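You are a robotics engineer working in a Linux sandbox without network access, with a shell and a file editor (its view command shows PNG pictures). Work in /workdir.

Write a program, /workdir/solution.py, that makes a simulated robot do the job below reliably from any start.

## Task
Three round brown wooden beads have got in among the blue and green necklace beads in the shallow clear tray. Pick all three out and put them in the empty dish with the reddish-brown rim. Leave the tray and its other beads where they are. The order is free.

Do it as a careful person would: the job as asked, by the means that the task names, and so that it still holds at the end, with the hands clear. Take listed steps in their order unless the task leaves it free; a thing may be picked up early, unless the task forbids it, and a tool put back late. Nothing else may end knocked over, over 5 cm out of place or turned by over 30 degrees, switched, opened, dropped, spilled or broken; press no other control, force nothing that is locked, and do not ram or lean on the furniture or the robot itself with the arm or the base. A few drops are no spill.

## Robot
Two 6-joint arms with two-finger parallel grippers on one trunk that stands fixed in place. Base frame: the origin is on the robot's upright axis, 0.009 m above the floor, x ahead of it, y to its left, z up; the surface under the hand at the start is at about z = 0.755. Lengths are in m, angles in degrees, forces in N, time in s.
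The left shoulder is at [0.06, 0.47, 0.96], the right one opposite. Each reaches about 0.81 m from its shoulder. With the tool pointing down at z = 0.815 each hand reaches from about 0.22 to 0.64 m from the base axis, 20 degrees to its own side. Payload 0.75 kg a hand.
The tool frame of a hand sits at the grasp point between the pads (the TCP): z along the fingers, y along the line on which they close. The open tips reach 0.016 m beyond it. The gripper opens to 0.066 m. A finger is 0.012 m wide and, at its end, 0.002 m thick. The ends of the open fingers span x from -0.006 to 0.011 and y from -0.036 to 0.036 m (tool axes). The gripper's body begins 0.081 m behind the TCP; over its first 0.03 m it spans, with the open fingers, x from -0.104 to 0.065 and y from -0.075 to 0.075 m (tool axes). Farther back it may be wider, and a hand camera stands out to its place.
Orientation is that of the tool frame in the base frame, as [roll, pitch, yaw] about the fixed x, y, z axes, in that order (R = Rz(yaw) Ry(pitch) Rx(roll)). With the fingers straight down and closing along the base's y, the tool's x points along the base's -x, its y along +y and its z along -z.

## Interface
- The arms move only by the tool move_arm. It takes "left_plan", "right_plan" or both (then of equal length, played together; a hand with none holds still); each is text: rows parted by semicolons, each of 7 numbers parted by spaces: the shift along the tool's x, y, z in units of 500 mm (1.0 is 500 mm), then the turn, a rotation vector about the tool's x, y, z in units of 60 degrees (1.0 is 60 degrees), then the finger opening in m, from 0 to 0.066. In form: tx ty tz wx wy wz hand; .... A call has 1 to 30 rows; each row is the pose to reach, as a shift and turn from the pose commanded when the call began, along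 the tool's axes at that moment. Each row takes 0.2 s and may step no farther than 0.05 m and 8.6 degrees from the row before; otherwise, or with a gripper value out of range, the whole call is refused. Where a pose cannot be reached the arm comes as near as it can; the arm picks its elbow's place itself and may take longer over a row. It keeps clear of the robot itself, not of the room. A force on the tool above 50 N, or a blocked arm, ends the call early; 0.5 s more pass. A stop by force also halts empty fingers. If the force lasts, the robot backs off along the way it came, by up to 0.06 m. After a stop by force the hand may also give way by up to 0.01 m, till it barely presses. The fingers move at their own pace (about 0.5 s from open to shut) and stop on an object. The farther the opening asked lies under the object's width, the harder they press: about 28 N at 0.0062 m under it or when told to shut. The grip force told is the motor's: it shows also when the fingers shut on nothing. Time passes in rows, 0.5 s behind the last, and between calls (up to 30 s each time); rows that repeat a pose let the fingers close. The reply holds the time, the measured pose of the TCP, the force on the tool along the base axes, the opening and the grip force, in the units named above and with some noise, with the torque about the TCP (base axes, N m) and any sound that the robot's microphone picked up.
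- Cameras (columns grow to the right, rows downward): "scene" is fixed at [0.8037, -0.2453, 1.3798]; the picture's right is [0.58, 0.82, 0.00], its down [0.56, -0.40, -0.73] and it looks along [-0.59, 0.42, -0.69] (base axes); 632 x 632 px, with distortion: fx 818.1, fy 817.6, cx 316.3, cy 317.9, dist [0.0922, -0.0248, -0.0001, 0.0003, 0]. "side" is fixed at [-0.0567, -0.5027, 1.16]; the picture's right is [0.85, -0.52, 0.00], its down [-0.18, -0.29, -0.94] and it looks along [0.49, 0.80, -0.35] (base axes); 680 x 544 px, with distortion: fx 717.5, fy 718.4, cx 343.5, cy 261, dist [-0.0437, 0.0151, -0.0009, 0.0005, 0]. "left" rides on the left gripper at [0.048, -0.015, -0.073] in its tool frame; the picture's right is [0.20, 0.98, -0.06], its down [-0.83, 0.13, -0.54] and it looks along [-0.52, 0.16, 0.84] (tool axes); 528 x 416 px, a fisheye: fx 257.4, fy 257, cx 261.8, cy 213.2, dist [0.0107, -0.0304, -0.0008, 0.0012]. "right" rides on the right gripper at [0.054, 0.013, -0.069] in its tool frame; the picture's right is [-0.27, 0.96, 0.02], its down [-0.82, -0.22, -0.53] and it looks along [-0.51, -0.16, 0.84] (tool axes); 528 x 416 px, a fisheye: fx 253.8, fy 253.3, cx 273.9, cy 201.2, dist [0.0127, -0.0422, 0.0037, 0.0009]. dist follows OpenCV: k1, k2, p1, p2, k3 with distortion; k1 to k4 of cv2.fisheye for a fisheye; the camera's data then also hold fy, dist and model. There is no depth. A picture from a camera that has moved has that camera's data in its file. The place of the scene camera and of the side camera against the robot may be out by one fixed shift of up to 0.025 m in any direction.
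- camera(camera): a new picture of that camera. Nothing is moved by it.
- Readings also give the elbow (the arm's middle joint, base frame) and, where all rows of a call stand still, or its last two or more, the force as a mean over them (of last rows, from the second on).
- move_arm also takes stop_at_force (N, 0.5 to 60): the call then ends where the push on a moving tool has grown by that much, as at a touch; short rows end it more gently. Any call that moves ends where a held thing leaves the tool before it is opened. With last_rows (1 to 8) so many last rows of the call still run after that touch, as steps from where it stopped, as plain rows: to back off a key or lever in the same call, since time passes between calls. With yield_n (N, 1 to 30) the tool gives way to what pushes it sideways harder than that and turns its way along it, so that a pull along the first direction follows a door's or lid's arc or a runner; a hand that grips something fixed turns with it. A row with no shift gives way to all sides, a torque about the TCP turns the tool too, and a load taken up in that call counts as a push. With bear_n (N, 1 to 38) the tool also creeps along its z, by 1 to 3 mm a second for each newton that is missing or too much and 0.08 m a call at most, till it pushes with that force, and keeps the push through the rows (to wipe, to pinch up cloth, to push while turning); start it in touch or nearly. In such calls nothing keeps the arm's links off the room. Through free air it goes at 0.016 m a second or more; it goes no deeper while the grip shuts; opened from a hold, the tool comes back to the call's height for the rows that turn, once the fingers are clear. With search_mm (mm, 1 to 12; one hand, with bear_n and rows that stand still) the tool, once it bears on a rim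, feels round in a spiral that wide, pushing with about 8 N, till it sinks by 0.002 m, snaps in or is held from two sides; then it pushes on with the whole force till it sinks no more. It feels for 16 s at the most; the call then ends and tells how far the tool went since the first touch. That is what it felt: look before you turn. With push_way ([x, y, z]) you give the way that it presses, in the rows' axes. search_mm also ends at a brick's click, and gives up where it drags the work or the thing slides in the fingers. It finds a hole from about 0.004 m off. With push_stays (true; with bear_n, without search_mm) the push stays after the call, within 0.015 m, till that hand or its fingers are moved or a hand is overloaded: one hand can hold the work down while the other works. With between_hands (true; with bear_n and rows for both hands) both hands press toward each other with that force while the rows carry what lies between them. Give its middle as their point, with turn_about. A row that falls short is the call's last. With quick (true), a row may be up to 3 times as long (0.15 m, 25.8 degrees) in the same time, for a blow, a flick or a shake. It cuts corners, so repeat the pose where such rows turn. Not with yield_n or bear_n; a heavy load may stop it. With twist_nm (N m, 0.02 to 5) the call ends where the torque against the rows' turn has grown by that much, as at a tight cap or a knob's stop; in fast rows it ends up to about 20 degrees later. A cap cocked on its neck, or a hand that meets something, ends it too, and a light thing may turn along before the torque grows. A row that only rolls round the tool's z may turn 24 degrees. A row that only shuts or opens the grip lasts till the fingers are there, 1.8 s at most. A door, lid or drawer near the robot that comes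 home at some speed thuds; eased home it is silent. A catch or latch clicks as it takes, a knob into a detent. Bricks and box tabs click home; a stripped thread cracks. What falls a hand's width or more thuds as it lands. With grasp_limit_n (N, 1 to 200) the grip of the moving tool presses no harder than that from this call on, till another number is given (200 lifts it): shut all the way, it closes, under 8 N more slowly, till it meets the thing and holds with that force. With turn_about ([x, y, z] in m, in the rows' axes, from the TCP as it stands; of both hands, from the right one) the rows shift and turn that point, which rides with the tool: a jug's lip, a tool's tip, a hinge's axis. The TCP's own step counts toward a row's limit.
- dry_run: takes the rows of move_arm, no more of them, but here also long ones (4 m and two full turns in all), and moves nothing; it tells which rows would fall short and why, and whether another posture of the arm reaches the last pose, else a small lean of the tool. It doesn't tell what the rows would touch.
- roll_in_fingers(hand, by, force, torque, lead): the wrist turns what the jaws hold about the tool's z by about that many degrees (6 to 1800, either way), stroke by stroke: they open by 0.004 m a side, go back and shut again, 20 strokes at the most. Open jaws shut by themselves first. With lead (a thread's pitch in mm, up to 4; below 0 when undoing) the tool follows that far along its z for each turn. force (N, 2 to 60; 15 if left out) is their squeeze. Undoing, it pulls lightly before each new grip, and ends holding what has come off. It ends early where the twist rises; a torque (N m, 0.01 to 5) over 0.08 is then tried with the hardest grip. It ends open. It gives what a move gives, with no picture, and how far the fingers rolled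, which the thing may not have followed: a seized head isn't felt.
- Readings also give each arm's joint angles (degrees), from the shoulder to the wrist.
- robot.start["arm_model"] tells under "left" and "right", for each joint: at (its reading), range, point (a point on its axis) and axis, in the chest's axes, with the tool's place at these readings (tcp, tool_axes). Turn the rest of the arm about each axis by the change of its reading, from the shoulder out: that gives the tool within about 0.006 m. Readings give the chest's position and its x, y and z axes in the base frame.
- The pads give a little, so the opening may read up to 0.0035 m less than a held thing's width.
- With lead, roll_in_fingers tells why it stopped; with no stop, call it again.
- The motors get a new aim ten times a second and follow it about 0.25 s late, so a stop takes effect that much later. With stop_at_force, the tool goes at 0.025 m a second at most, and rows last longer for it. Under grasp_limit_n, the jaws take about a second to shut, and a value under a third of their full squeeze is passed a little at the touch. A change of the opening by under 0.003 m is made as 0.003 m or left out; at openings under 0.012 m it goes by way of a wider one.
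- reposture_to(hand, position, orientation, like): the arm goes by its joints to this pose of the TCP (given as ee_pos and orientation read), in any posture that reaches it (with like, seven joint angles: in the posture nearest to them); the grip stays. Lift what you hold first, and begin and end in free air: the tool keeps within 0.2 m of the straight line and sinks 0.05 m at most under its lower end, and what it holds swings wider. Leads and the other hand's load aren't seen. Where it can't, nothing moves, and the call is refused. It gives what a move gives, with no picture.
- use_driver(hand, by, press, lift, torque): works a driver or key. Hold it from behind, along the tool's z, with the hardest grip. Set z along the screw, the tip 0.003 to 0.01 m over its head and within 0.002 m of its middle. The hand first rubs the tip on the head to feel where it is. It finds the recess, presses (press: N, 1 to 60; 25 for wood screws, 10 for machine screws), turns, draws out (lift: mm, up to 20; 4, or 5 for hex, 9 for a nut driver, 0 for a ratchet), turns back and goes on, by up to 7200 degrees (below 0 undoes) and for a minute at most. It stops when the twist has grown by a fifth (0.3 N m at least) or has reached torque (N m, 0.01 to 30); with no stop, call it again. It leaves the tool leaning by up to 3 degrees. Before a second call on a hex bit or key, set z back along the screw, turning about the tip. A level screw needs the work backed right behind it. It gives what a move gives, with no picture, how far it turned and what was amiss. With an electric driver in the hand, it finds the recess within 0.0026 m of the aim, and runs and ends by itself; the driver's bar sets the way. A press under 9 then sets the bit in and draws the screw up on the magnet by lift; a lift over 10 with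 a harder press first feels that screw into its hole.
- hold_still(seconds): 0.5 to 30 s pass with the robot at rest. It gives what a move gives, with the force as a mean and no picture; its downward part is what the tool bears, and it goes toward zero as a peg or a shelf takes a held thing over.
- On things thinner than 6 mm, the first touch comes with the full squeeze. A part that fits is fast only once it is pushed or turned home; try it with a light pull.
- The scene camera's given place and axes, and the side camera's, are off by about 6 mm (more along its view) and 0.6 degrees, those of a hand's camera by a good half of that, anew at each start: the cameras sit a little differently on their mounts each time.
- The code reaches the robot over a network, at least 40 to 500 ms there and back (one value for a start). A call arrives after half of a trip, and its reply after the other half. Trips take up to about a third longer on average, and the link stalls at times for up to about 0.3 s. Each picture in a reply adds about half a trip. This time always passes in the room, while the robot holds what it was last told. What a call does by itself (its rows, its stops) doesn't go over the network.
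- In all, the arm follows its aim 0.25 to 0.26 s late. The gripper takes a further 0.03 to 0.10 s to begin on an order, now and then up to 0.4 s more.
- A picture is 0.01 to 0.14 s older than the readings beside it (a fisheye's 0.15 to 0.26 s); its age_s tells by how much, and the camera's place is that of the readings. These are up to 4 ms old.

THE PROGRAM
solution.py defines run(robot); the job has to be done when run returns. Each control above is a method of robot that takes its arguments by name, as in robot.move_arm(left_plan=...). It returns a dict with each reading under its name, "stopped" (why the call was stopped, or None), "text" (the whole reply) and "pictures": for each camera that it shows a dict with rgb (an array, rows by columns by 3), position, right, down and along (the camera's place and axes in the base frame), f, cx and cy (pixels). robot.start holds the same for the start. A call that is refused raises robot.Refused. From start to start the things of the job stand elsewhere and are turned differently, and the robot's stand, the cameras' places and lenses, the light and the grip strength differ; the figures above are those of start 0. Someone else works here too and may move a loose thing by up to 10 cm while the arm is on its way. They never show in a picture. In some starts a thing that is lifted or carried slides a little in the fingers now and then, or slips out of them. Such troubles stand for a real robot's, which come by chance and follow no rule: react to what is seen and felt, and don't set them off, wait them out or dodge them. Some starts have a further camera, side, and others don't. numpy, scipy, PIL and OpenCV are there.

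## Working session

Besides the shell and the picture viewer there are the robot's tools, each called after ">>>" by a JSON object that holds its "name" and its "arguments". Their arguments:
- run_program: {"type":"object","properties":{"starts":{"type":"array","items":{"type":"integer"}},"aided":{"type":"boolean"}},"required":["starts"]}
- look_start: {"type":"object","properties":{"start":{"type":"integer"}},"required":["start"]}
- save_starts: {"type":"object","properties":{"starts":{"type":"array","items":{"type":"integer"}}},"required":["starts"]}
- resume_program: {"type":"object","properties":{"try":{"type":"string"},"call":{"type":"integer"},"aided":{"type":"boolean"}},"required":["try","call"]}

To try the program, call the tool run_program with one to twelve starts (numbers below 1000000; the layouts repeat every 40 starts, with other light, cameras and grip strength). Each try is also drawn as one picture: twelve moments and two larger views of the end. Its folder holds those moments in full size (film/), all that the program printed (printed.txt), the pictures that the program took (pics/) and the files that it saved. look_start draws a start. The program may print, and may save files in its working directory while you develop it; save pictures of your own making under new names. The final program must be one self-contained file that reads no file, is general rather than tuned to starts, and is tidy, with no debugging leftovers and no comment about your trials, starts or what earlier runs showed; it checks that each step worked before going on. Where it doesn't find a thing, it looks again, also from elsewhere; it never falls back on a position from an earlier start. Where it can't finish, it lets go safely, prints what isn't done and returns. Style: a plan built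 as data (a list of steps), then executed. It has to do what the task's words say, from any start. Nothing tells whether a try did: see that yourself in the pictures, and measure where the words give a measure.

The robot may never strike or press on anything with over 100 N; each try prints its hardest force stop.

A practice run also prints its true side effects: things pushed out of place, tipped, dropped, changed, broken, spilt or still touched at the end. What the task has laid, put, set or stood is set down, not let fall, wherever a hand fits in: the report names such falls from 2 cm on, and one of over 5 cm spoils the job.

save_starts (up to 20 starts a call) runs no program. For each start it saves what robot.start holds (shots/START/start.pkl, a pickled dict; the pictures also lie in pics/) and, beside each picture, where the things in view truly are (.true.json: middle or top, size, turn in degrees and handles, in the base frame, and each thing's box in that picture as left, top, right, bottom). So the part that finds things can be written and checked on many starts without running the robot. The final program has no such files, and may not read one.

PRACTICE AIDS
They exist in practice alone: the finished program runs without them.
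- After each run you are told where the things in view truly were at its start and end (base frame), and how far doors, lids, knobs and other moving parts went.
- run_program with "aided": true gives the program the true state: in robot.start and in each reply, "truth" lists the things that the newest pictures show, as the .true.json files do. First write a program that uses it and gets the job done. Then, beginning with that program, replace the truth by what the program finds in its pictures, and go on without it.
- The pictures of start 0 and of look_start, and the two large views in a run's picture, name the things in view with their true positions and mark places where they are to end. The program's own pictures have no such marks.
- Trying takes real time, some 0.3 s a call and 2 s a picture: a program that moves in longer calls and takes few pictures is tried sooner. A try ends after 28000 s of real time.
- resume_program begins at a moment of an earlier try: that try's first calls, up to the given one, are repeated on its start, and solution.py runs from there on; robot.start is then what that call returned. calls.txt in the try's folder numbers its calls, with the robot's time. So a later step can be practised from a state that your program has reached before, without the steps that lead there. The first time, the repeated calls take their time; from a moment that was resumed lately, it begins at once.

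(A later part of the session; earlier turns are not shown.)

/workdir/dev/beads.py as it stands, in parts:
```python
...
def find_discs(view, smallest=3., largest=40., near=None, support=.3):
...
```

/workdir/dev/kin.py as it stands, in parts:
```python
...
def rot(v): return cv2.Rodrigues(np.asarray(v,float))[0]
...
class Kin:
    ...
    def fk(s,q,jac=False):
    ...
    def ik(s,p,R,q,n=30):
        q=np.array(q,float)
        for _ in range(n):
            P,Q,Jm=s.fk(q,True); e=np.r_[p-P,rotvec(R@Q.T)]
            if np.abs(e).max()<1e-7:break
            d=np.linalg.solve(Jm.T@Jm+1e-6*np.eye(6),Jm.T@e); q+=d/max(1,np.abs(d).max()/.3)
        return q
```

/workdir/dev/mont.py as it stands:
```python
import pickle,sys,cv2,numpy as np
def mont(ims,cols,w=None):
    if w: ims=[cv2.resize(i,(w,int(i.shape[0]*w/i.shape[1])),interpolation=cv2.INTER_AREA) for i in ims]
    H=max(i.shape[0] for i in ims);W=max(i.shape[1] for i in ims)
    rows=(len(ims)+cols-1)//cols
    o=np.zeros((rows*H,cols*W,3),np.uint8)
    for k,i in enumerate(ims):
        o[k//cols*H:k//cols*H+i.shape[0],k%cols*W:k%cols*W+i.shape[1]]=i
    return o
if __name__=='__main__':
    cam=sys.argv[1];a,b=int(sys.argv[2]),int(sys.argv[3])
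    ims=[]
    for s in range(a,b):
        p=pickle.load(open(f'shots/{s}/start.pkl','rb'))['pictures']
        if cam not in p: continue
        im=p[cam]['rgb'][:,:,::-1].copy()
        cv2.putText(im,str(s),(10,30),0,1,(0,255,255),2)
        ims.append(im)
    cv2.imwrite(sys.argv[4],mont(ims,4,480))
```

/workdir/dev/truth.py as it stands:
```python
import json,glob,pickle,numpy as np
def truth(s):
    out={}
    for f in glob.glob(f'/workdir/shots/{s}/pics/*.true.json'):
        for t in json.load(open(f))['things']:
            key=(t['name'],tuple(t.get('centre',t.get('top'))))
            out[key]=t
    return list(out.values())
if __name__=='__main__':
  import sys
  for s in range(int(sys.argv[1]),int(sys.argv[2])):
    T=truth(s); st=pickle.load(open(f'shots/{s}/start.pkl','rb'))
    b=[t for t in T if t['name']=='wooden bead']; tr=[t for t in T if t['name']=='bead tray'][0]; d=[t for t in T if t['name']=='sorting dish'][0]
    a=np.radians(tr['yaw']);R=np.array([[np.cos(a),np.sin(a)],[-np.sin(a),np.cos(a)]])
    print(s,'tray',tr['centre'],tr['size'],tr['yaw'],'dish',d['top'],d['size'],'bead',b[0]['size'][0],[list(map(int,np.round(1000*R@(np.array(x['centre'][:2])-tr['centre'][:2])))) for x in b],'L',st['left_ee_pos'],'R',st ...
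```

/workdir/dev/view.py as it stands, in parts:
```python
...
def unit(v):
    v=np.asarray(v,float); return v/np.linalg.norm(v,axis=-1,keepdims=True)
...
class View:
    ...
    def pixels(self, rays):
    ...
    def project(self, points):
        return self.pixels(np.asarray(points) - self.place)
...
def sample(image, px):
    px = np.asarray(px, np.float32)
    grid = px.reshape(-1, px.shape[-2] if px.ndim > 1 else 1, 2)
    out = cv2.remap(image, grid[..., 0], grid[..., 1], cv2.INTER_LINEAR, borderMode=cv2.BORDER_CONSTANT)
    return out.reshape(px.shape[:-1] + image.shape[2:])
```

>>> {"name": "run_program", "arguments": {"starts": [3,17,26,37], "aided": true}}

```text
start 3: the program ran to its end; ended at 96 s after 66 calls; force stops 0; side effects: none; picture: runs/005_start3/film.png
truly, at the start (base frame, m): wooden bead middle [0.512, 0.159, 0.721], turned 28.0 degrees; sorting dish top [0.279, -0.062, 0.716], turned -66.0 degrees; wooden bead middle [0.474, 0.172, 0.721], turned -63.0 degrees; wooden bead middle [0.482, 0.195, 0.721], turned 142.0 degrees; bead tray middle [0.49, 0.168, 0.719], turned 59.0 degrees; sorting dish middle [0.279, -0.062, 0.724], turned -66.0 degrees; large pearl bead middle [0.413, 0.299, 0.721], turned 24.0 degrees; large pearl bead middle [0.409, 0.317, 0.721], turned -13.0 degrees; large pearl bead middle [0.417, 0.309, 0.721], turned 98.0 degrees; large pearl bead middle [0.412, 0.328, 0.721], turned 24.0 degrees; large pearl bead middle [0.42, 0.32, 0.721], turned -114.0 degrees; large pearl bead middle [0.428, 0.312, 0.721], turned -151.0 degrees; pearl dish middle [0.42, 0.313, 0.724], turned -87.0 degrees; large pearl bead middle [0.435, 0.303, 0.721], turned 172.0 degrees; large pearl bead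 middle [0.423, 0.331, 0.721], turned -50.0 degrees; large pearl bead middle [0.431, 0.323, 0.721], turned -13.0 degrees
truly, at the end (base frame, m): wooden bead middle [0.512, 0.159, 0.721], turned 28.0 degrees; sorting dish top [0.279, -0.062, 0.716], turned -66.0 degrees; wooden bead middle [0.474, 0.172, 0.721], turned -63.0 degrees; wooden bead middle [0.482, 0.195, 0.721], turned 142.0 degrees; bead tray middle [0.49, 0.168, 0.719], turned 59.0 degrees; sorting dish middle [0.279, -0.062, 0.724], turned -66.0 degrees; flower pendant middle [0.517, -0.046, 0.716], turned -82.0 degrees; beading line middle [0.505, 0.056, 0.718]; pearl bead middle [0.512, 0.029, 0.716], turned 16.0 degrees; oval bead middle [0.52, -0.025, 0.717], turned -177.0 degrees; crystal bead middle [0.516, 0.023, 0.716], turned -144.0 degrees; faceted bead middle [0.523, -0.015, 0.717], turned -24.0 degrees; pearl bead middle [0.522, 0.018, 0.716], turned 59.0 degrees; small crystal bead middle [0.485, 0.11, 0.714], turned -2.0 degrees; faceted bead middle [0.527, -0.006, 0.717], turned -16.0 degrees; pearl bead middle [0.464, -0.208, 0.717], turned 56.0 degrees

start 17: the program ran to its end; ended at 71 s after 66 calls; force stops 0; side effects: none; picture: runs/005_start17/film.png
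truly, at the start (base frame, m): wooden bead middle [0.412, -0.082, 0.756], turned 54.0 degrees; sorting dish top [0.315, -0.242, 0.75], turned -45.0 degrees; wooden bead middle [0.372, -0.077, 0.756], turned -49.0 degrees; wooden bead middle [0.378, -0.047, 0.756], turned -110.0 degrees; bead tray middle [0.388, -0.078, 0.753], turned 70.0 degrees; small crystal bead middle [0.399, -0.051, 0.75], turned 101.0 degrees; crystal bead middle [0.406, -0.051, 0.751], turned 66.0 degrees; speckled bead middle [0.421, -0.049, 0.752], turned -2.0 degrees; small crystal bead middle [0.395, -0.067, 0.75], turned 75.0 degrees; speckled bead middle [0.42, -0.061, 0.752], turned -30.0 degrees; pearl bead middle [0.427, -0.056, 0.751], turned 64.0 degrees; small crystal bead middle [0.398, -0.075, 0.75], turned 60.0 degrees; small crystal bead middle [0.392, -0.081, 0.75], turned 56.0 degrees; small crystal bead middle [0.386, -0.083, 0.75], turned 100.0 degrees; crystal bead middle [0.443, -0.046, 0.749], turned 136.0 degrees; small crystal bead middle [0.367, -0.089, 0.749], turned 71.0 degrees
truly, at the end (base frame, m): wooden bead middle [0.412, -0.082, 0.756], turned 54.0 degrees; sorting dish top [0.315, -0.242, 0.75], turned -45.0 degrees; wooden bead middle [0.372, -0.077, 0.756], turned -49.0 degrees; wooden bead middle [0.378, -0.047, 0.756], turned -110.0 degrees; bead tray middle [0.388, -0.078, 0.753], turned 70.0 degrees; faceted bead middle [0.391, -0.344, 0.752], turned -4.0 degrees; pearl bead middle [0.4, -0.348, 0.751], turned 33.0 degrees; crystal bead middle [0.379, -0.346, 0.751], turned -41.0 degrees; pearl bead middle [0.386, -0.351, 0.751], turned -142.0 degrees; pearl bead middle [0.393, -0.353, 0.751], turned 80.0 degrees; pearl bead middle [0.407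, -0.355, 0.751], turned 6.0 degrees; small crystal bead middle [0.4, -0.355, 0.749], turned 107.0 degrees; small crystal bead middle [0.374, -0.351, 0.749], turned 33.0 degrees; speckled bead middle [0.38, -0.357, 0.752], turned 70.0 degrees; pearl bead middle [0.388, -0.359, 0.751], turned 144.0 degrees; crystal bead middle [0.396, -0.361, 0.751], turned 70.0 degrees
time_s: 33.9
left_ee_pos: [0.379, 0.0397, 0.9557]
left_orientation: [179.3, 1.6, -175.3]
left_contact_force: [4.3, -6.4, 1.3]
left_ft_torque: [-0.16, -0.24, 0.01]
left_finger_gap: 0.0659
left_grasp_force: 0.2
left_joint angles: [54.1, 38.9, 0.0, 51.1, -1.7, 89.7, 58.7]
left_elbow: [0.1981, 0.28, 1.1558]
right_ee_pos: [0.3558, -0.076, 0.812]
right_orientation: [-172.0, 9.9, -89.8]
right_contact_force: [5.6, 8.0, 0.7]
right_ft_torque: [-0.43, 0.22, 0.04]
right_finger_gap: 0.0659
right_grasp_force: 0.1
right_joint angles: [53.3, 31.5, 0.0, 94.9, -0.8, 41.0, -35.6]
right_elbow: [0.1839, -0.304, 1.

start 26: the program ran to its end; ended at 84 s after 66 calls; force stops 0; side effects: none; picture: runs/005_start26/film.png
truly, at the start (base frame, m): wooden bead middle [0.445, 0.125, 0.711], turned 134.0 degrees; sorting dish top [0.293, -0.1, 0.706], turned -23.0 degrees; wooden bead middle [0.428, 0.089, 0.711], turned 102.0 degrees; wooden bead middle [0.412, 0.104, 0.711], turned -109.0 degrees; bead tray middle [0.433, 0.104, 0.709], turned 143.0 degrees; flower pendant middle [0.492, -0.146, 0.706], turned -92.0 degrees; oval bead middle [0.499, -0.125, 0.707], turned -6.0 degrees; sorting dish middle [0.293, -0.1, 0.714], turned -23.0 degrees; faceted bead middle [0.502, -0.114, 0.707], turned -20.0 degrees; faceted bead middle [0.505, -0.106, 0.707], turned -15.0 degrees; crystal bead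 middle [0.49, -0.078, 0.706], turned 52.0 degrees; pearl bead middle [0.486, -0.072, 0.706], turned 17.0 degrees; small crystal bead middle [0.476, -0.063, 0.705], turned 36.0 degrees; pearl bead middle [0.497, -0.082, 0.706], turned 68.0 degrees; speckled bead middle [0.507, -0.096, 0.706], turned -2.0 degrees; speckled bead middle [0.504, -0.087, 0.706], turned 42.0 degrees
truly, at the end (base frame, m): wooden bead middle [0.445, 0.125, 0.711], turned 134.0 degrees; sorting dish top [0.293, -0.1, 0.706], turned -23.0 degrees; wooden bead middle [0.428, 0.089, 0.711], turned 102.0 degrees; wooden bead middle [0.412, 0.104, 0.711], turned -109.0 degrees; bead tray middle [0.433, 0.104, 0.709], turned 143.0 degrees; sorting dish middle [0.293, -0.1, 0.714], turned -23.0 degrees; beading line middle [0.471, -0.049, 0.704]; small crystal bead middle [0.476, -0.063, 0.705], turned 36.0 degrees; pearl bead middle [0.486, -0.072, 0.706], turned 17.0 degrees; crystal bead middle [0.49, -0.078, 0.706], turned 52.0 degrees; pearl bead middle [0.497, -0.082, 0.706], turned 68.0 degrees; small crystal bead middle [0.438, 0.08, 0.705], turned 143.0 degrees; speckled bead middle [0.504, -0.087, 0.706], turned 42.0 degrees; oval bead middle [0.499, -0.125, 0.707], turned -6.0 degrees; flower pendant middle [0.492, -0.146, 0.706], turned -92.0 degrees; faceted bead middle [0.502, -0.114, 0.707], turned -20.0 degrees

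start 37: the program ran to its end; ended at 69 s after 66 calls; force stops 0; side effects: none; picture: runs/005_start37/film.png
truly, at the start (base frame, m): wooden bead middle [0.49, 0.04, 0.765], turned 75.0 degrees; sorting dish top [0.319, -0.021, 0.759], turned -128.0 degrees; wooden bead middle [0.45, 0.021, 0.765], turned 88.0 degrees; wooden bead middle [0.435, 0.053, 0.765], turned 95.0 degrees; bead tray middle [0.465, 0.03, 0.762], turned 104.0 degrees; small crystal bead middle [0.459, 0.061, 0.758], turned 135.0 degrees; crystal bead middle [0.465, 0.066, 0.76], turned 100.0 degrees; large pearl bead middle [0.489, 0.207, 0.765], turned -11.0 degrees; sorting dish middle [0.319, -0.021, 0.767], turned -128.0 degrees; speckled bead middle [0.478, 0.076, 0.761], turned 34.0 degrees; large pearl bead middle [0.5, 0.215, 0.765], turned 63.0 degrees; small crystal bead middle [0.465, 0.044, 0.758], turned 109.0 degrees; pearl bead middle [0.488, 0.074, 0.76], turned 97.0 degrees; speckled bead middle [0.484, 0.065, 0.761], turned 6.0 degrees; large pearl bead middle [0.498, 0.227, 0.765], turned -48.0 degrees; crystal bead middle [0.496, 0.093, 0.759], turned 170.0 degrees
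truly, at the end (base frame, m): wooden bead middle [0.49, 0.04, 0.765], turned 75.0 degrees; sorting dish top [0.319, -0.021, 0.759], turned -128.0 degrees; wooden bead middle [0.45, 0.021, 0.765], turned 88.0 degrees; wooden bead middle [0.435, 0.053, 0.765], turned 95.0 degrees; bead tray middle [0.465, 0.03, 0.762], turned 104.0 degrees; sorting dish middle [0.319, -0.021, 0.767], turned -128.0 degrees; small crystal bead middle [0.453, 0.006, 0.758], turned 105.0 degrees; small crystal bead middle [0.459, 0.061, 0.758], turned 135.0 degrees; small crystal bead middle [0.467, 0.024, 0.758], turned 134.0 degrees; small crystal bead middle [0.465, 0.044, 0.758], turned 109.0 degrees; small crystal bead middle [0.471, 0.029, 0.758], turned 90.0 degrees; crystal bead middle [0.465, 0.066, 0.76], turned 100.0 degrees; small crystal bead middle [0.473, 0.039, 0.758], turned 94.0 degrees; small crystal bead middle [0.478, 0.05, 0.758], turned 94.0 degrees; speckled bead middle [0.478, 0.076, 0.761], turned 34.0 degrees; speckled bead middle [0.484, 0.065, 0.761], turned 6.0 degrees
```

```bash
cd /workdir/dev; python3 - <<'E'
import pickle
L=pickle.load(open('/workdir/runs/005_start17/log.pkl','rb'))
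for k,c,r in L:
    if k=='move':
        x=[l for l in r['text'].split('\n') if not l.startswith(('left_','right_','time','chest')) and 'allow a turn' not in l]
        if x or r['stopped']: print(r['time_s'],r['stopped'],x,r['left_ee_pos'],r['right_ee_pos'],c[0])
E
cat > t_cal.py <<'E'
import sys,pickle,numpy as np
from beads import *
from kin import *
from scipy.optimize import least_squares
np.set_printoptions(precision=2,suppress=True,linewidth=200,floatmode='fixed',sign=' ')
def load(run):
    L=pickle.load(open(f'/workdir/runs/{run}/log.pkl','rb')); st=L[0][2]; h=L[0][1] or 'left'
    K=Kin(st,h); v=View(st['pictures'][h]); mR=K.R0.T@v.axes; mp=K.R0.T@(v.place-K.p0)
    B=np.array([t['centre'] for t in st['truth'] if t['name']=='wooden bead'])
    dia=[t['size'][0] for t in st['truth'] if t['name']=='bead tray'][0]/5.52
    obs=[];q=None
    for k,c,r in L[1:]:
        if k!='cam': q=np.radians(np.array(r[h+'_joint angles'])[J]); continue
        if h not in r['pictures'] or q is None: continue
        v=View(r['pictures'][h]); D=[d for d in find_discs(v,6,30,support=.55) if np.linalg.norm(v.place+d.ray*dia/2/np.sin(d.angle)-B.mean(0))<.06]
        R=v.axes@mR.T;p=v.place-R@mp
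        o=[]
        for d in D:
            P=v.place+d.ray*dia/2/np.sin(d.angle); i=np.argmin(np.linalg.norm(B-P,axis=1)); o.append((i,R.T@d.ray,d.angle,d.support))
        if o: obs.append((p,R,K.ik(p,R,q),o))
    return K,mp,B,dia,obs
if __name__=='__main__':
  for run in sys.argv[1:]:
    K,mp,B,dia,obs=load(run)
    for mode in ['tool','joint']:
        def pose(x,p,R,q):
            if mode=='joint': p,R=K.fk(q+x[16:22])
            R2=R@rot(x[:3]); return p+R@x[3:6]+R2@mp,R2
        def res(x,full=False):
            e=[];er=[]
            for p,R,q,o in obs:
                c,R2=pose(x,p,R,q)
                for i,ray,a,s in o:
                    d=B[i]+x[6+3*i:9+3*i]-c; n=np.linalg.norm(d)
                    e+=list((d-R2@ray*n)*1000); er.append(((dia+x[15])/2/np.sin(a)-n)*1000)
                if full: print('   ',np.degrees(q),np.array(e[-3*len(o):]).reshape(-1,3).mean(0),np.array(er[-len(o):]),'%.3f'%n)
            return np.r_[e,np.array(er)*.1,x[6:15]*1000*3,x[16:]*10]
        f=least_squares(res,np.zeros(22)); x=f.x
        print(run,mode,'rot',np.degrees(x[:3]),'t',x[3:6]*1000,'dia %.2f %+.2f'%(dia*1e3,x[15]*1e3),'q',np.degrees(x[16:]),'rms %.2f'%np.sqrt(np.mean(f.fun**2)))
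        if mode=='tool' and run==sys.argv[1]: res(x,True)
E
python3 t_cal.py 005_start3 005_start17 005_start26 005_start37 003_start0
```

```text
33.9 stopped in row 11 (right hand): the arm was blocked (hand on the other arm); the commanded pose is now the measured one ['stops so far: 1', 'stopped in row 11 (right hand): the arm was blocked (hand on the other arm); the commanded pose is now the measured one'] [0.379, 0.0397, 0.9557] [0.3558, -0.076, 0.812] [ 0.37588236 -0.08270636  0.82361481]
35.7 None ['stops so far: 1'] [0.379, 0.0397, 0.9557] [0.3507, -0.1084, 0.8118] [ 0.35470596 -0.10867008  0.82972368]
37.4 None ['stops so far: 1'] [0.379, 0.0397, 0.9557] [0.356, -0.0893, 0.8138] [ 0.36863536 -0.09159168  0.81944155]
39.3 None ['stops so far: 1'] [0.3802, 0.0421, 0.9555] [0.3571, -0.0669, 0.816] [ 0.38347729 -0.07339445  0.82573363]
41.3 None ['stops so far: 1'] [0.3933, 0.0455, 0.9595] [0.336, -0.0549, 0.8132] [ 0.39547188 -0.10148196  0.82850462]
43.2 None ['stops so far: 1'] [0.3802, 0.0392, 0.9594] [0.3551, -0.0789, 0.8005] [ 0.37588236 -0.08270636  0.82361481]
45.0 None ['stops so far: 1'] [0.3802, 0.0392, 0.9594] [0.3293, -0.0802, 0.804] [ 0.35355186 -0.06729138  0.82850462]
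46.8 None ['stops so far: 1'] [0.3802, 0.0392, 0.9594] [0.3553, -0.0765, 0.8165] [ 0.37588236 -0.08270636  0.82361481]
49.0 None ['stops so far: 1'] [0.3801, 0.0392, 0.9596] [0.3436, -0.0917, 0.8603] [ 0.36443138 -0.09674605  0.89122962]
51.0 None ['stops so far: 1'] [0.4017, 0.0566, 0.9614] [0.3826, -0.0434, 0.8415] [ 0.42261065 -0.0867177   0.84293332]
52.9 None ['stops so far: 1'] [0.3801, 0.0397, 0.9606] [0.3513, -0.0817, 0.8207] [ 0.37261065 -0.0867177   0.84293332]
54.8 None ['stops so far: 1'] [0.3801, 0.0397, 0.9606] [0.3138, -0.1126, 0.8217] [ 0.32261065 -0.0867177   0.84293332]
56.6 None ['stops so far: 1'] [0.3801, 0.0397, 0.9606] [0.3519, -0.0797, 0.8365] [ 0.37261065 -0.0867177   0.84293332]
58.5 None ['stops so far: 1'] [0.3801, 0.0397, 0.9606] [0.3243, -0.0417, 0.8283] [ 0.37261065 -0.0367177   0.84293332]
60.4 None ['stops so far: 1'] [0.3801, 0.0397, 0.9606] [0.3509, -0.0813, 0.8206] [ 0.37261065 -0.0867177   0.84293332]
62.3 None ['stops so far: 1'] [0.3801, 0.0397, 0.9606] [0.3806, -0.12, 0.8287] [ 0.37261065 -0.1367177   0.84293332]
64.2 None ['stops so far: 1'] [0.38, 0.0397, 0.9606] [0.352, -0.0831, 0.8354] [ 0.37261065 -0.0867177   0.84293332]
67.8 None ['stops so far: 1'] [0.38, 0.0396, 0.9606] [0.3879, -0.2871, 0.8755] [ 0.27404356 -0.27861987  0.86782001]
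69.5 None ['stops so far: 1'] [0.38, 0.0397, 0.9605] [0.3945, -0.2755, 0.8489] [ 0.28664554 -0.26735222  0.8315677 ]
71.2 None ['stops so far: 1'] [0.38, 0.0397, 0.9605] [0.3979, -0.2673, 0.8242] [ 0.29452178 -0.26030994  0.80891001]
005_start3 tool rot [ 0.68 -0.90 -0.85] t [ 4.61 -3.23  4.29] dia 16.67 +0.51 q [ 0.00  0.00  0.00  0.00  0.00  0.00] rms 0.51
    [34.13 21.46 97.88  0.28 46.88 -0.27] [-0.34 -0.33 -0.09] [ 0.29  1.98 -2.87] 0.249
    [34.43 21.41 97.91 -0.32 46.56  0.33] [-0.23 -0.06 -0.10] [ 2.34  1.50 -2.83] 0.249
    [34.42 21.41 97.92 -0.28 46.14  0.30] [-0.10  0.01 -0.05] [ 2.56  0.55 -0.73] 0.248
    [34.42 21.40 97.94 -0.28 46.11  0.30] [-0.07 -0.03 -0.02] [-0.49  1.21  3.13] 0.248
    [34.41 21.40 97.93 -0.27 46.09  0.29] [-0.09  0.00 -0.05] [ 1.59  1.92 -0.24] 0.248
    [34.41 28.15 97.12 -0.23 40.69  0.26] [-0.27  0.09 -0.19] [-0.07 -1.31 -1.67] 0.204
    [34.40 32.66 95.81 -0.22 37.56  0.24] [ 0.10 -0.20  0.11] [-0.07 -0.99 -4.81] 0.176
    [34.40 35.67 94.82 -0.24 35.49  0.25] [-0.13 -0.14 -0.07] [-1.94 -0.69 -3.90] 0.159
    [ 34.42  35.72  94.80  -0.01  35.96 -44.65] [ 0.24  0.05  0.14] [ 5.38  6.90 -3.52] 0.160
    [ 34.42  35.71  94.78   0.36  36.31 -90.30] [ 0.54 -0.53  0.44] [-0.51 -2.77  1.76] 0.154
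    [ 34.44  35.68  94.86   0.11  36.04 -20.32] [ 0.11 -0.22  0.19] [ 2.42 -1.89 -4.69] 0.161
    [34.47 35.73 94.78 -0.19 36.04 44.99] [-0.27 -0.36 -0.23] [ 0.30 -1.18  2.23] 0.153
    [ 34.49  35.73  94.80   0.21  36.18  89.55] [-0.08 -0.77 -0.21] [ 2.76 -1.12  0.75] 0.141
    [34.43 35.69 94.88 -0.13 36.18  0.51] [ 0.01 -0.38  0.10] [-2.27  3.02 -0.84] 0.160
    [ 34.48  27.21 118.78   3.92   1.48  -4.07] [ 1.64  1.86  0.96] [-1.93 -6.04 -3.23] 0.185
    [ 34.42  30.07 107.34   0.14  18.20  -0.33] [ 0.69  0.66  0.41] [ 1.61  2.49  6.25] 0.171
    [34.47 40.60 81.28  0.01 53.45 -0.09] [-0.64 -0.76 -0.20] [ 3.44  5.08 -3.11] 0.162
    [ 46.05  38.77  92.09 -32.38  45.11  33.60] [-1.82 -0.55 -2.05] [-3.72  3.28 -1.18] 0.164
    [34.64 36.46 94.75 -0.30 36.17  0.37] [-0.07 -0.13 -0.02] [ 1.63  1.29 -3.61] 0.158
    [ 22.73  36.52  92.77  32.71  45.25 -34.15] [ 1.79  1.57 -0.09] [ 3.56  1.95  4.38] 0.174
    [34.36 36.46 94.76 -0.04 36.04 -0.07] [ 0.03 -0.24  0.10] [-2.56  1.48 -4.69] 0.157
    [34.35 26.31 97.10 -0.04 43.30 -0.05] [-0.06 -0.06 -0.02] [ 0.85  1.02 -2.57] 0.217
    [31.48 37.56 84.36  1.05 43.50 -3.72] [-0.17  0.12 -0.09] [ 5.89  1.47  4.01] 0.160
    [34.26 33.46 95.64  0.04 38.19 -0.21] [-0.10 -0.40  0.04] [-1.29  0.08 -4.05] 0.174
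    [ 38.30  27.62 106.08  -1.92  33.42   5.29] [ 0.21 -0.44  0.35] [-5.75 -3.93  7.22] 0.209
    [34.67 30.98 96.66 -0.17 37.71  0.24] [-0.00 -0.10  0.01] [-0.53 -0.87 -2.53] 0.185
    [ 29.04  29.54 102.79   2.47  34.94  -7.33] [ 0.25  0.25  0.05] [ 4.74 -4.64] 0.195
    [34.27 31.44 96.11  0.06 37.81 -0.24] [-0.05  0.10 -0.07] [ 0.62 -0.62 -1.23] 0.182
    [39.20 35.99 87.66 -1.92 41.79  6.02] [-0.08 -0.36 -0.09] [ 0.14 -1.31 -3.37] 0.174
    [34.74 33.32 95.90 -0.23 38.10  0.38] [-0.08 -0.41  0.05] [-0.83  1.83 -3.81] 0.175
005_start3 joint rot [-0.17 -0.34 -0.12] t [ 4.81 -3.94  4.61] dia 16.67 +0.58 q [-0.15 -0.48  0.88  0.69 -1.20 -0.00] rms 0.23
005_start17 tool rot [-3.82  2.98  1.33] t [ 1.17 -6.70  5.82] dia 17.03 -0.60 q [ 0.00  0.00  0.00  0.00  0.00  0.00] rms 2.65
005_start17 joint rot [-0.06  0.44 -4.27] t [ 2.33  0.52 -1.23] dia 17.03 +0.15 q [-2.14  0.16 -0.28  3.77  1.95 -0.00] rms 1.37
005_start26 tool rot [ 2.81 -0.03 -3.80] t [-0.17  2.24  3.88] dia 16.85 -0.11 q [ 0.00  0.00  0.00  0.00  0.00  0.00] rms 1.29
005_start26 joint rot [-0.01 -0.29  0.18] t [ 1.33 -2.58  1.84] dia 16.85 +0.28 q [-1.10 -0.55  0.83  2.92 -0.67 -0.00] rms 0.18
005_start37 tool rot [-1.03  1.35 -1.81] t [-0.31 -0.84  5.99] dia 18.66 +0.16 q [ 0.00  0.00  0.00  0.00  0.00  0.00] rms 0.69
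005_start37 joint rot [-0.42  0.20 -2.05] t [-0.26 -2.06  4.79] dia 18.66 +0.30 q [-0.10  0.14 -0.38 -0.46  1.09  0.00] rms 0.22
003_start0 tool rot [ 2.98 -1.76 -2.19] t [ 4.66  0.48  0.02] dia 17.03 -0.03 q [ 0.00  0.00  0.00  0.00  0.00  0.00] rms 0.90
003_start0 joint rot [-0.26 -0.75 -3.76] t [  2.76   0.08  39.49] dia 17.03 -0.13 q [-0.44 -6.68  5.60  1.76 -1.83 -0.00] rms 0.71
```

```bash
cd /workdir/dev; python3 - <<'E'
import pickle,cv2,sys,numpy as np
from mont import mont
from view import *
from kin import *
o=[]
for s,idx in [(3,0),(3,2),(17,0),(17,2),(37,0),(37,3)]:
    L=pickle.load(open(f'../runs/005_start{s}/log.pkl','rb'));h=L[0][1]
    k=[i for i,l in enumerate(L) if l[0]=='cam'][idx]
    v=View(L[k][2]['pictures'][h]);r=L[k-1][2]
    R=Ro.from_euler('xyz',r[h+'_orientation'],degrees=True).as_matrix();p=np.array(r[h+'_ee_pos']);g=r[h+'_finger_gap']
    c=v.project(p).astype(int)
    x0,y0=c[0]-150,c[1]-45
    im=cv2.resize(np.clip(255*(v.raw[y0:y0+190,x0:x0+300,::-1]/255.)**.6,0,255).astype(np.uint8),None,fx=3,fy=3,interpolation=cv2.INTER_CUBIC)
    for sg in (-1,1):
        for P in [(-.006,sg*g/2,.016),(.011,sg*g/2,.016),(0,sg*g/2,0)]:
            u=(v.project(p+R@P)-[x0,y0]+.5)*3;cv2.circle(im,tuple(u.astype(int)),3,(0,0,255),-1)
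    o.append(im)
cv2.imwrite('a.png',mont(o,2))
np.set_printoptions(precision=2,suppress=True,linewidth=200,floatmode='fixed',sign=' ')
for s in [3,26,37,17]:
    L=pickle.load(open(f'../runs/005_start{s}/log.pkl','rb'));h=L[0][1];K=Kin(L[0][2],h);q0=K.q0;E=[];D=[];Q=[]
    for k,c,r in L:
        if k!='move':continue
        if r['stopped']:break
        q=np.radians(np.array(r[h+'_joint angles'])[J]);E.append(np.degrees(K.ik(c[0],c[1],q)-q));D.append(np.degrees(q-q0));q0=q;Q.append(np.degrees(q))
    E,D,Q=map(np.array,(E,D,Q))
    print(s,'hi',np.array([np.median(E[D[:,j]>1,j]) if (D[:,j]>1).any() else np.nan for j in range(6)]),'lo',np.array([np.median(E[D[:,j]<-1,j]) if (D[:,j]<-1).any() else np.nan for j in range(6)]))
    print('  sh hi',E[D[:,1]>1,1],'lo',E[D[:,1]<-1,1])
E
```

```text
3 hi [ 0.19  0.40  0.42  0.31 -0.29  0.06] lo [-0.27 -1.81 -0.43  0.02 -0.91 -0.47]
  sh hi [ 0.28  0.51  0.36  0.43  0.67  0.33  0.67  0.56  0.16  0.31  1.22  0.32] lo [-1.70 -2.10 -1.81 -1.93 -1.84 -1.81 -1.75 -1.74 -0.30]
26 hi [ 0.15  0.37  0.61  0.31 -0.57  0.06] lo [-0.22 -1.74 -0.14  0.01 -0.97 -0.40]
  sh hi [ 0.17  0.39  0.24  0.37  0.92  0.51  0.21  0.70  0.60  0.35  0.48  0.08  0.13] lo [-1.17 -1.78 -1.70 -1.86 -1.70 -1.57 -1.81 -1.80]
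37 hi [ 0.12  0.17  0.62  0.21 -0.69  0.13] lo [-0.18 -2.04 -0.02 -0.10 -1.19 -0.32]
  sh hi [ 0.25  0.09  0.16  0.14  0.47 -0.07  0.12  0.07  0.47  0.18  0.49  0.44] lo [-1.73 -2.33 -2.02 -2.20 -2.23 -2.04 -1.77 -2.13 -1.77]
17 hi [ 0.11  0.25   nan   nan   nan  0.09] lo [  nan   nan -0.24   nan -1.09 -0.25]
  sh hi [ 0.25  0.39  0.24  0.23] lo []
```

View /workdir/dev/a.png

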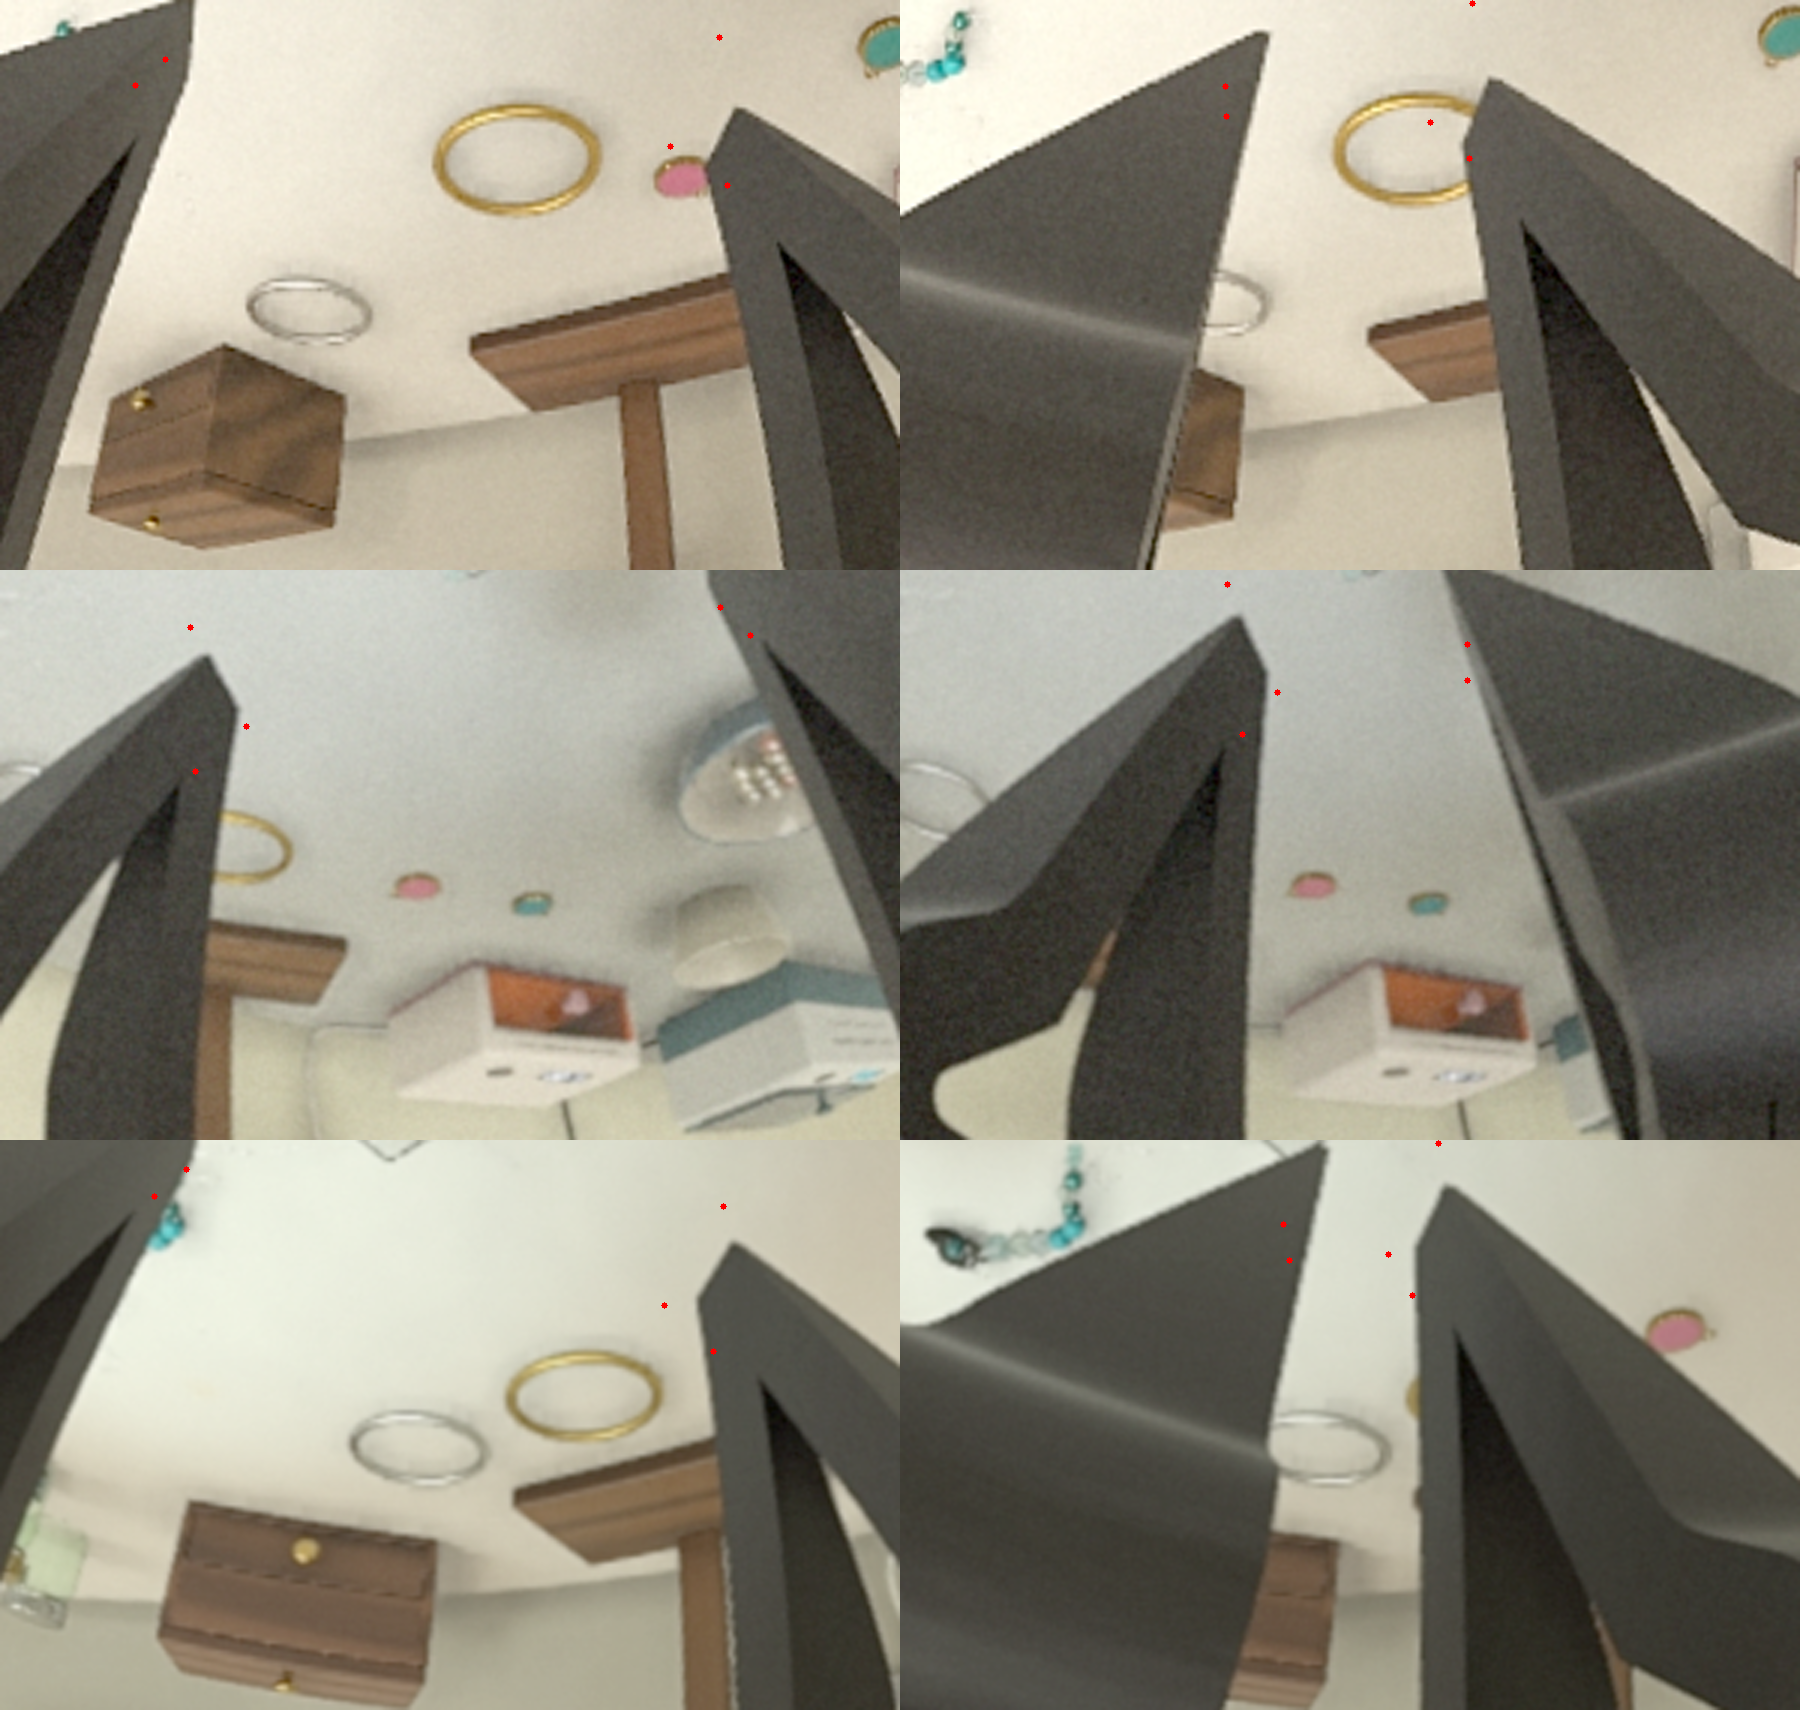

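```bash
cd /workdir/dev; cat > t_finger.py <<'E'
import pickle,cv2,sys,numpy as np
from view import *
from kin import *
from scipy.optimize import least_squares
from scipy import ndimage
np.set_printoptions(precision=2,suppress=True,linewidth=200,floatmode='fixed',sign=' ')
def outline(M,gap,s):
    xa,xb,y0,t0,kx,ky,kx2,ky0=M
    L=[((xa,y0+t0,.016),(kx,ky,-1),np.linspace(.002,.028,10),1),((xb,y0,.016),(1,0,0),np.linspace(.0012,xa-xb-.0012,6),1),((xb,y0,.016),(-kx2,ky0,-1),np.linspace(.002,.028,10),-1)]
    P=np.concatenate([np.array(p)+np.outer(t,d) for p,d,t,o in L]);T=np.concatenate([np.tile(np.array(d)*o*s,(len(t),1)) for p,d,t,o in L])
    return (P+[0,gap/2,0])*[1,s,1],T*[1,s,1]
def toolview(pic,r,h):
    v=View(pic);R=Ro.from_euler('xyz',r[h+'_orientation'],degrees=True).as_matrix();p=np.array(r[h+'_ee_pos'])
    v.axes=R.T@v.axes;v.place=R.T@(v.place-p);return v
def proj(v,x,P): return v.pixels((P-v.place-x[:3])@rot(x[3:]))
def edges(v,M,gap,x=None):
    out=[];grey=v.grey
    for s in (-1,1):
        P,T=outline(M,gap,s);x0=np.zeros(6) if x is None else x
        u=proj(v,x0,P);t=unit(proj(v,x0,P+T*1e-4)-u);n=np.c_[t[:,1],-t[:,0]]
        if x is None:
            g=np.stack(np.meshgrid(np.arange(-36,37,1.5),np.arange(-36,37,1.5)),-1).reshape(-1,1,2)
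            gc=np.minimum(grey,.7)
            sc=(sample(gc,u+g+n*2)-sample(gc,u+g-n*2)).mean(1);u=u+g[np.argmax(sc)]
        st=np.arange(-5,5.1,.1);pr=sample(grey,u[:,None]+n[:,None]*st[:,None]);d=ndimage.gaussian_filter1d(pr,7,axis=1,order=1)
        ok=(pr[:,-1]-pr[:,0]>.3)
        out.append((u+n*st[d.argmax(1),None],n,ok))
    return out
groups=[]
def slim(v): v.grey=v.rgb.mean(2);v.rgb=v.raw=None;return v
for s in range(40):
    st=pickle.load(open(f'../shots/{s}/start.pkl','rb'))
    for h in ['left','right']: groups.append([(slim(toolview(st['pictures'][h],st,h)),st[h+'_finger_gap'])])
for s in [3,17,26,37]:
    L=pickle.load(open(f'../runs/005_start{s}/log.pkl','rb'));h=L[0][1];v0=toolview(L[0][2]['pictures'][h],L[0][2],h);g=[]
    for k in [i for i,l in enumerate(L) if l[0]=='cam'][:4]:
        v=View(L[k][2]['pictures'][h]);v.axes=v0.axes;v.place=v0.place;g.append((slim(v),L[k-1][2][h+'_finger_gap']))
    groups.append(g)
M=np.array([.0065,-.0015,0,.0015,.33,.3,.33,0]);X=[None]*len(groups)
def res(M,x,g,E):
    e=[]
    for (v,gap),ed in zip(g,E):
        for s,(u,n,ok) in zip((-1,1),ed):
            w=ok*1.
            if s*v.place[1]>gap/2-.008: w[10:]=0
            e.append(((proj(v,x,outline(M,gap,s)[0])-u)*n).sum(1)*w/.3)
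    return np.r_[np.concatenate(e),x[:3]/.003,x[3:]/np.radians(.35)]
for it in range(5):
    H=np.zeros((8,8));b=np.zeros(8);rm=[]
    for i,g in enumerate(groups):
        E=[edges(v,M,gap,X[i] if it>1 else None) for v,gap in g]
        f=least_squares(lambda x:res(M,x,g,E),np.zeros(6),loss='soft_l1',f_scale=2);X[i]=x=f.x
        r0=res(M,x,g,E);w=1/np.sqrt(1+(r0/3)**2);rm.append(np.sqrt(np.mean(r0[:-6]**2))*.3)
        A=np.array([(res(M+np.eye(8)[k]*1e-6,x,g,E)-r0)/1e-6 for k in range(8)]).T*w[:,None]
        Bm=np.array([(res(M,x+np.eye(6)[k]*1e-6,g,E)-r0)/1e-6 for k in range(6)]).T*w[:,None]
        A=A-Bm@np.linalg.lstsq(Bm,A,rcond=None)[0];H+=A.T@A;b+=A.T@(r0*w)
    M=M-np.linalg.solve(H+np.diag([1e5]*4+[1e2]*4),b);print(M*1000,'sd',np.sqrt(np.diag(np.linalg.inv(H)))*1000,np.percentile(rm,[50,90,100]))
X=np.array(X);X[:,:3]*=1000;X[:,3:]*=57.3
print(X[:80:2].mean(0),X[:80:2].std(0));print(X[1:80:2].mean(0),X[1:80:2].std(0));print(X[80:],rm[80:]);print(X[[6,35,52,74]])
E
python3 t_finger.py
```

```text
[  7.91  -1.79   0.08   1.33 232.33 400.61 323.20  64.89] sd [ 0.38  0.39  0.04  0.10  2.61  5.46  5.56  2.00] [ 1.65  1.83  2.00]
[  8.24  -1.52   0.01   1.96 207.13 423.18 345.62  90.70] sd [ 0.35  0.36  0.03  0.09  1.80  4.40  3.45  1.54] [ 0.40  0.52  0.88]
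[  8.28  -1.51  -0.01   1.87 204.46 425.90 346.82  92.84] sd [ 0.35  0.35  0.03  0.08  1.61  3.71  3.08  1.40] [ 0.15  0.48  0.91]
[  8.26  -1.54   0.00   1.84 204.50 425.65 346.51  92.61] sd [ 0.35  0.35  0.03  0.07  1.55  3.58  2.98  1.37] [ 0.14  0.52  0.91]
[  8.25  -1.54   0.00   1.86 204.60 425.44 346.50  92.58] sd [ 0.35  0.35  0.03  0.08  1.55  3.59  2.97  1.37] [ 0.14  0.52  0.90]
[-0.18 -1.12 -0.07 -0.05 -0.01 -0.07] [ 3.36  2.34  3.16  0.18  0.14  0.21]
[ 0.07  1.30 -0.33 -0.06 -0.04 -0.00] [ 3.60  2.02  4.01  0.24  0.22  0.21]
[[ 3.99 -3.81  3.88  0.03  0.22 -0.41]
 [ 2.53  1.13 -2.17 -0.07  0.19 -0.04]
 [ 1.06 -2.31  1.85  0.03 -0.02 -0.17]
 [-0.32 -1.80  3.92 -0.27  0.19  0.17]] [np.float64(0.2750523894160048), np.float64(0.16821436680396235), np.float64(0.2638613075627952), np.float64(0.37621343145773234)]
[[ 4.08 -4.08  3.98 -0.05  0.05 -0.52]
 [ 2.74  0.94 -2.29 -0.15  0.08 -0.11]
 [ 1.15 -2.27  1.81  0.05 -0.07 -0.16]
 [-0.08 -1.89  3.97 -0.35  0.04  0.14]]
```

```bash
cd /workdir/dev; python3 - <<'E'
import pickle,cv2,numpy as np
from truth import truth
from view import *
from mont import mont
for s in [17,37]:
    T=truth(s);tr=[t for t in T if t['name']=='bead tray'][0];a=np.radians(tr['yaw']);R=np.array([[np.cos(a),np.sin(a)],[-np.sin(a),np.cos(a)]])
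    print(s,tr['size'],tr['foot_top_z'])
    for t in T:
        if 'centre' in t and 'size' in t and np.hypot(*(np.array(t['centre'])-tr['centre'])[:2])<.06: print('  ',t['name'],np.round(1000*R@(np.array(t['centre'][:2])-tr['centre'][:2])),t['size'],t['foot_top_z'])
o=[]
for s in [0,13,15,21,22,28,32,37]:
    v=View(pickle.load(open(f'../shots/{s}/start.pkl','rb'))['pictures']['scene']);im=np.clip(255*(v.raw[:,:,::-1]/255.)**.55,0,255).astype(np.uint8).copy()
    v.place[2]-=.015
    for z,c in [(.833,(0,0,255)),(.78,(0,255,0))]:
        for P in [[.17,y,z] for y in np.linspace(-.6,.6,60)]+[[x,y,z] for x in np.linspace(-.1,.17,14) for y in (-.6,.6)]:
            cv2.circle(im,tuple(v.project(P).astype(int)),2,c,-1)
    o.append(im)
cv2.imwrite('a.png',mont(o,4,450))
E
```

```text
17 [0.094, 0.07, 0.014] [0.746, 0.761]
   wooden bead [  4. -24.] [0.017, 0.017, 0.017] [0.747, 0.764]
   wooden bead [-5. 15.] [0.017, 0.017, 0.017] [0.747, 0.764]
   wooden bead [26. 20.] [0.017, 0.017, 0.017] [0.747, 0.764]
   bead tray [0. 0.] [0.094, 0.07, 0.014] [0.746, 0.761]
   small crystal bead [29. -1.] [0.006, 0.006, 0.005] [0.747, 0.752]
   crystal bead [32. -8.] [0.008, 0.008, 0.008] [0.747, 0.755]
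   speckled bead [ 39. -21.] [0.009, 0.009, 0.009] [0.747, 0.757]
   small crystal bead [13. -3.] [0.006, 0.006, 0.005] [0.747, 0.752]
   speckled bead [ 27. -24.] [0.009, 0.009, 0.009] [0.747, 0.757]
   pearl bead [ 34. -29.] [0.008, 0.007, 0.007] [0.747, 0.756]
   small crystal bead [ 6. -8.] [0.006, 0.006, 0.005] [0.747, 0.752]
   small crystal bead [-1. -5.] [0.006, 0.006, 0.005] [0.747, 0.752]
   small crystal bead [-5.  0.] [0.006, 0.006, 0.005] [0.747, 0.752]
   small crystal bead [-18.  16.] [0.006, 0.006, 0.005] [0.747, 0.752]
37 [0.103, 0.077, 0.016] [0.755, 0.77]
   wooden bead [  4. -27.] [0.019, 0.018, 0.017] [0.756, 0.773]
   wooden bead [-5. 17.] [0.019, 0.018, 0.017] [0.756, 0.773]
   wooden bead [30. 24.] [0.019, 0.018, 0.017] [0.756, 0.773]
   bead tray [0. 0.] [0.103, 0.077, 0.016] [0.755, 0.77]
   small crystal bead [32. -2.] [0.007, 0.007, 0.005] [0.756, 0.761]
   crystal bead [35. -9.] [0.009, 0.009, 0.008] [0.756, 0.764]
   speckled bead [ 41. -24.] [0.01, 0.01, 0.01] [0.755, 0.767]
   small crystal bead [14. -3.] [0.007, 0.007, 0.005] [0.756, 0.761]
   pearl bead [ 37. -33.] [0.008, 0.008, 0.008] [0.755, 0.765]
   speckled bead [ 29. -27.] [0.01, 0.01, 0.01] [0.755, 0.767]
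```

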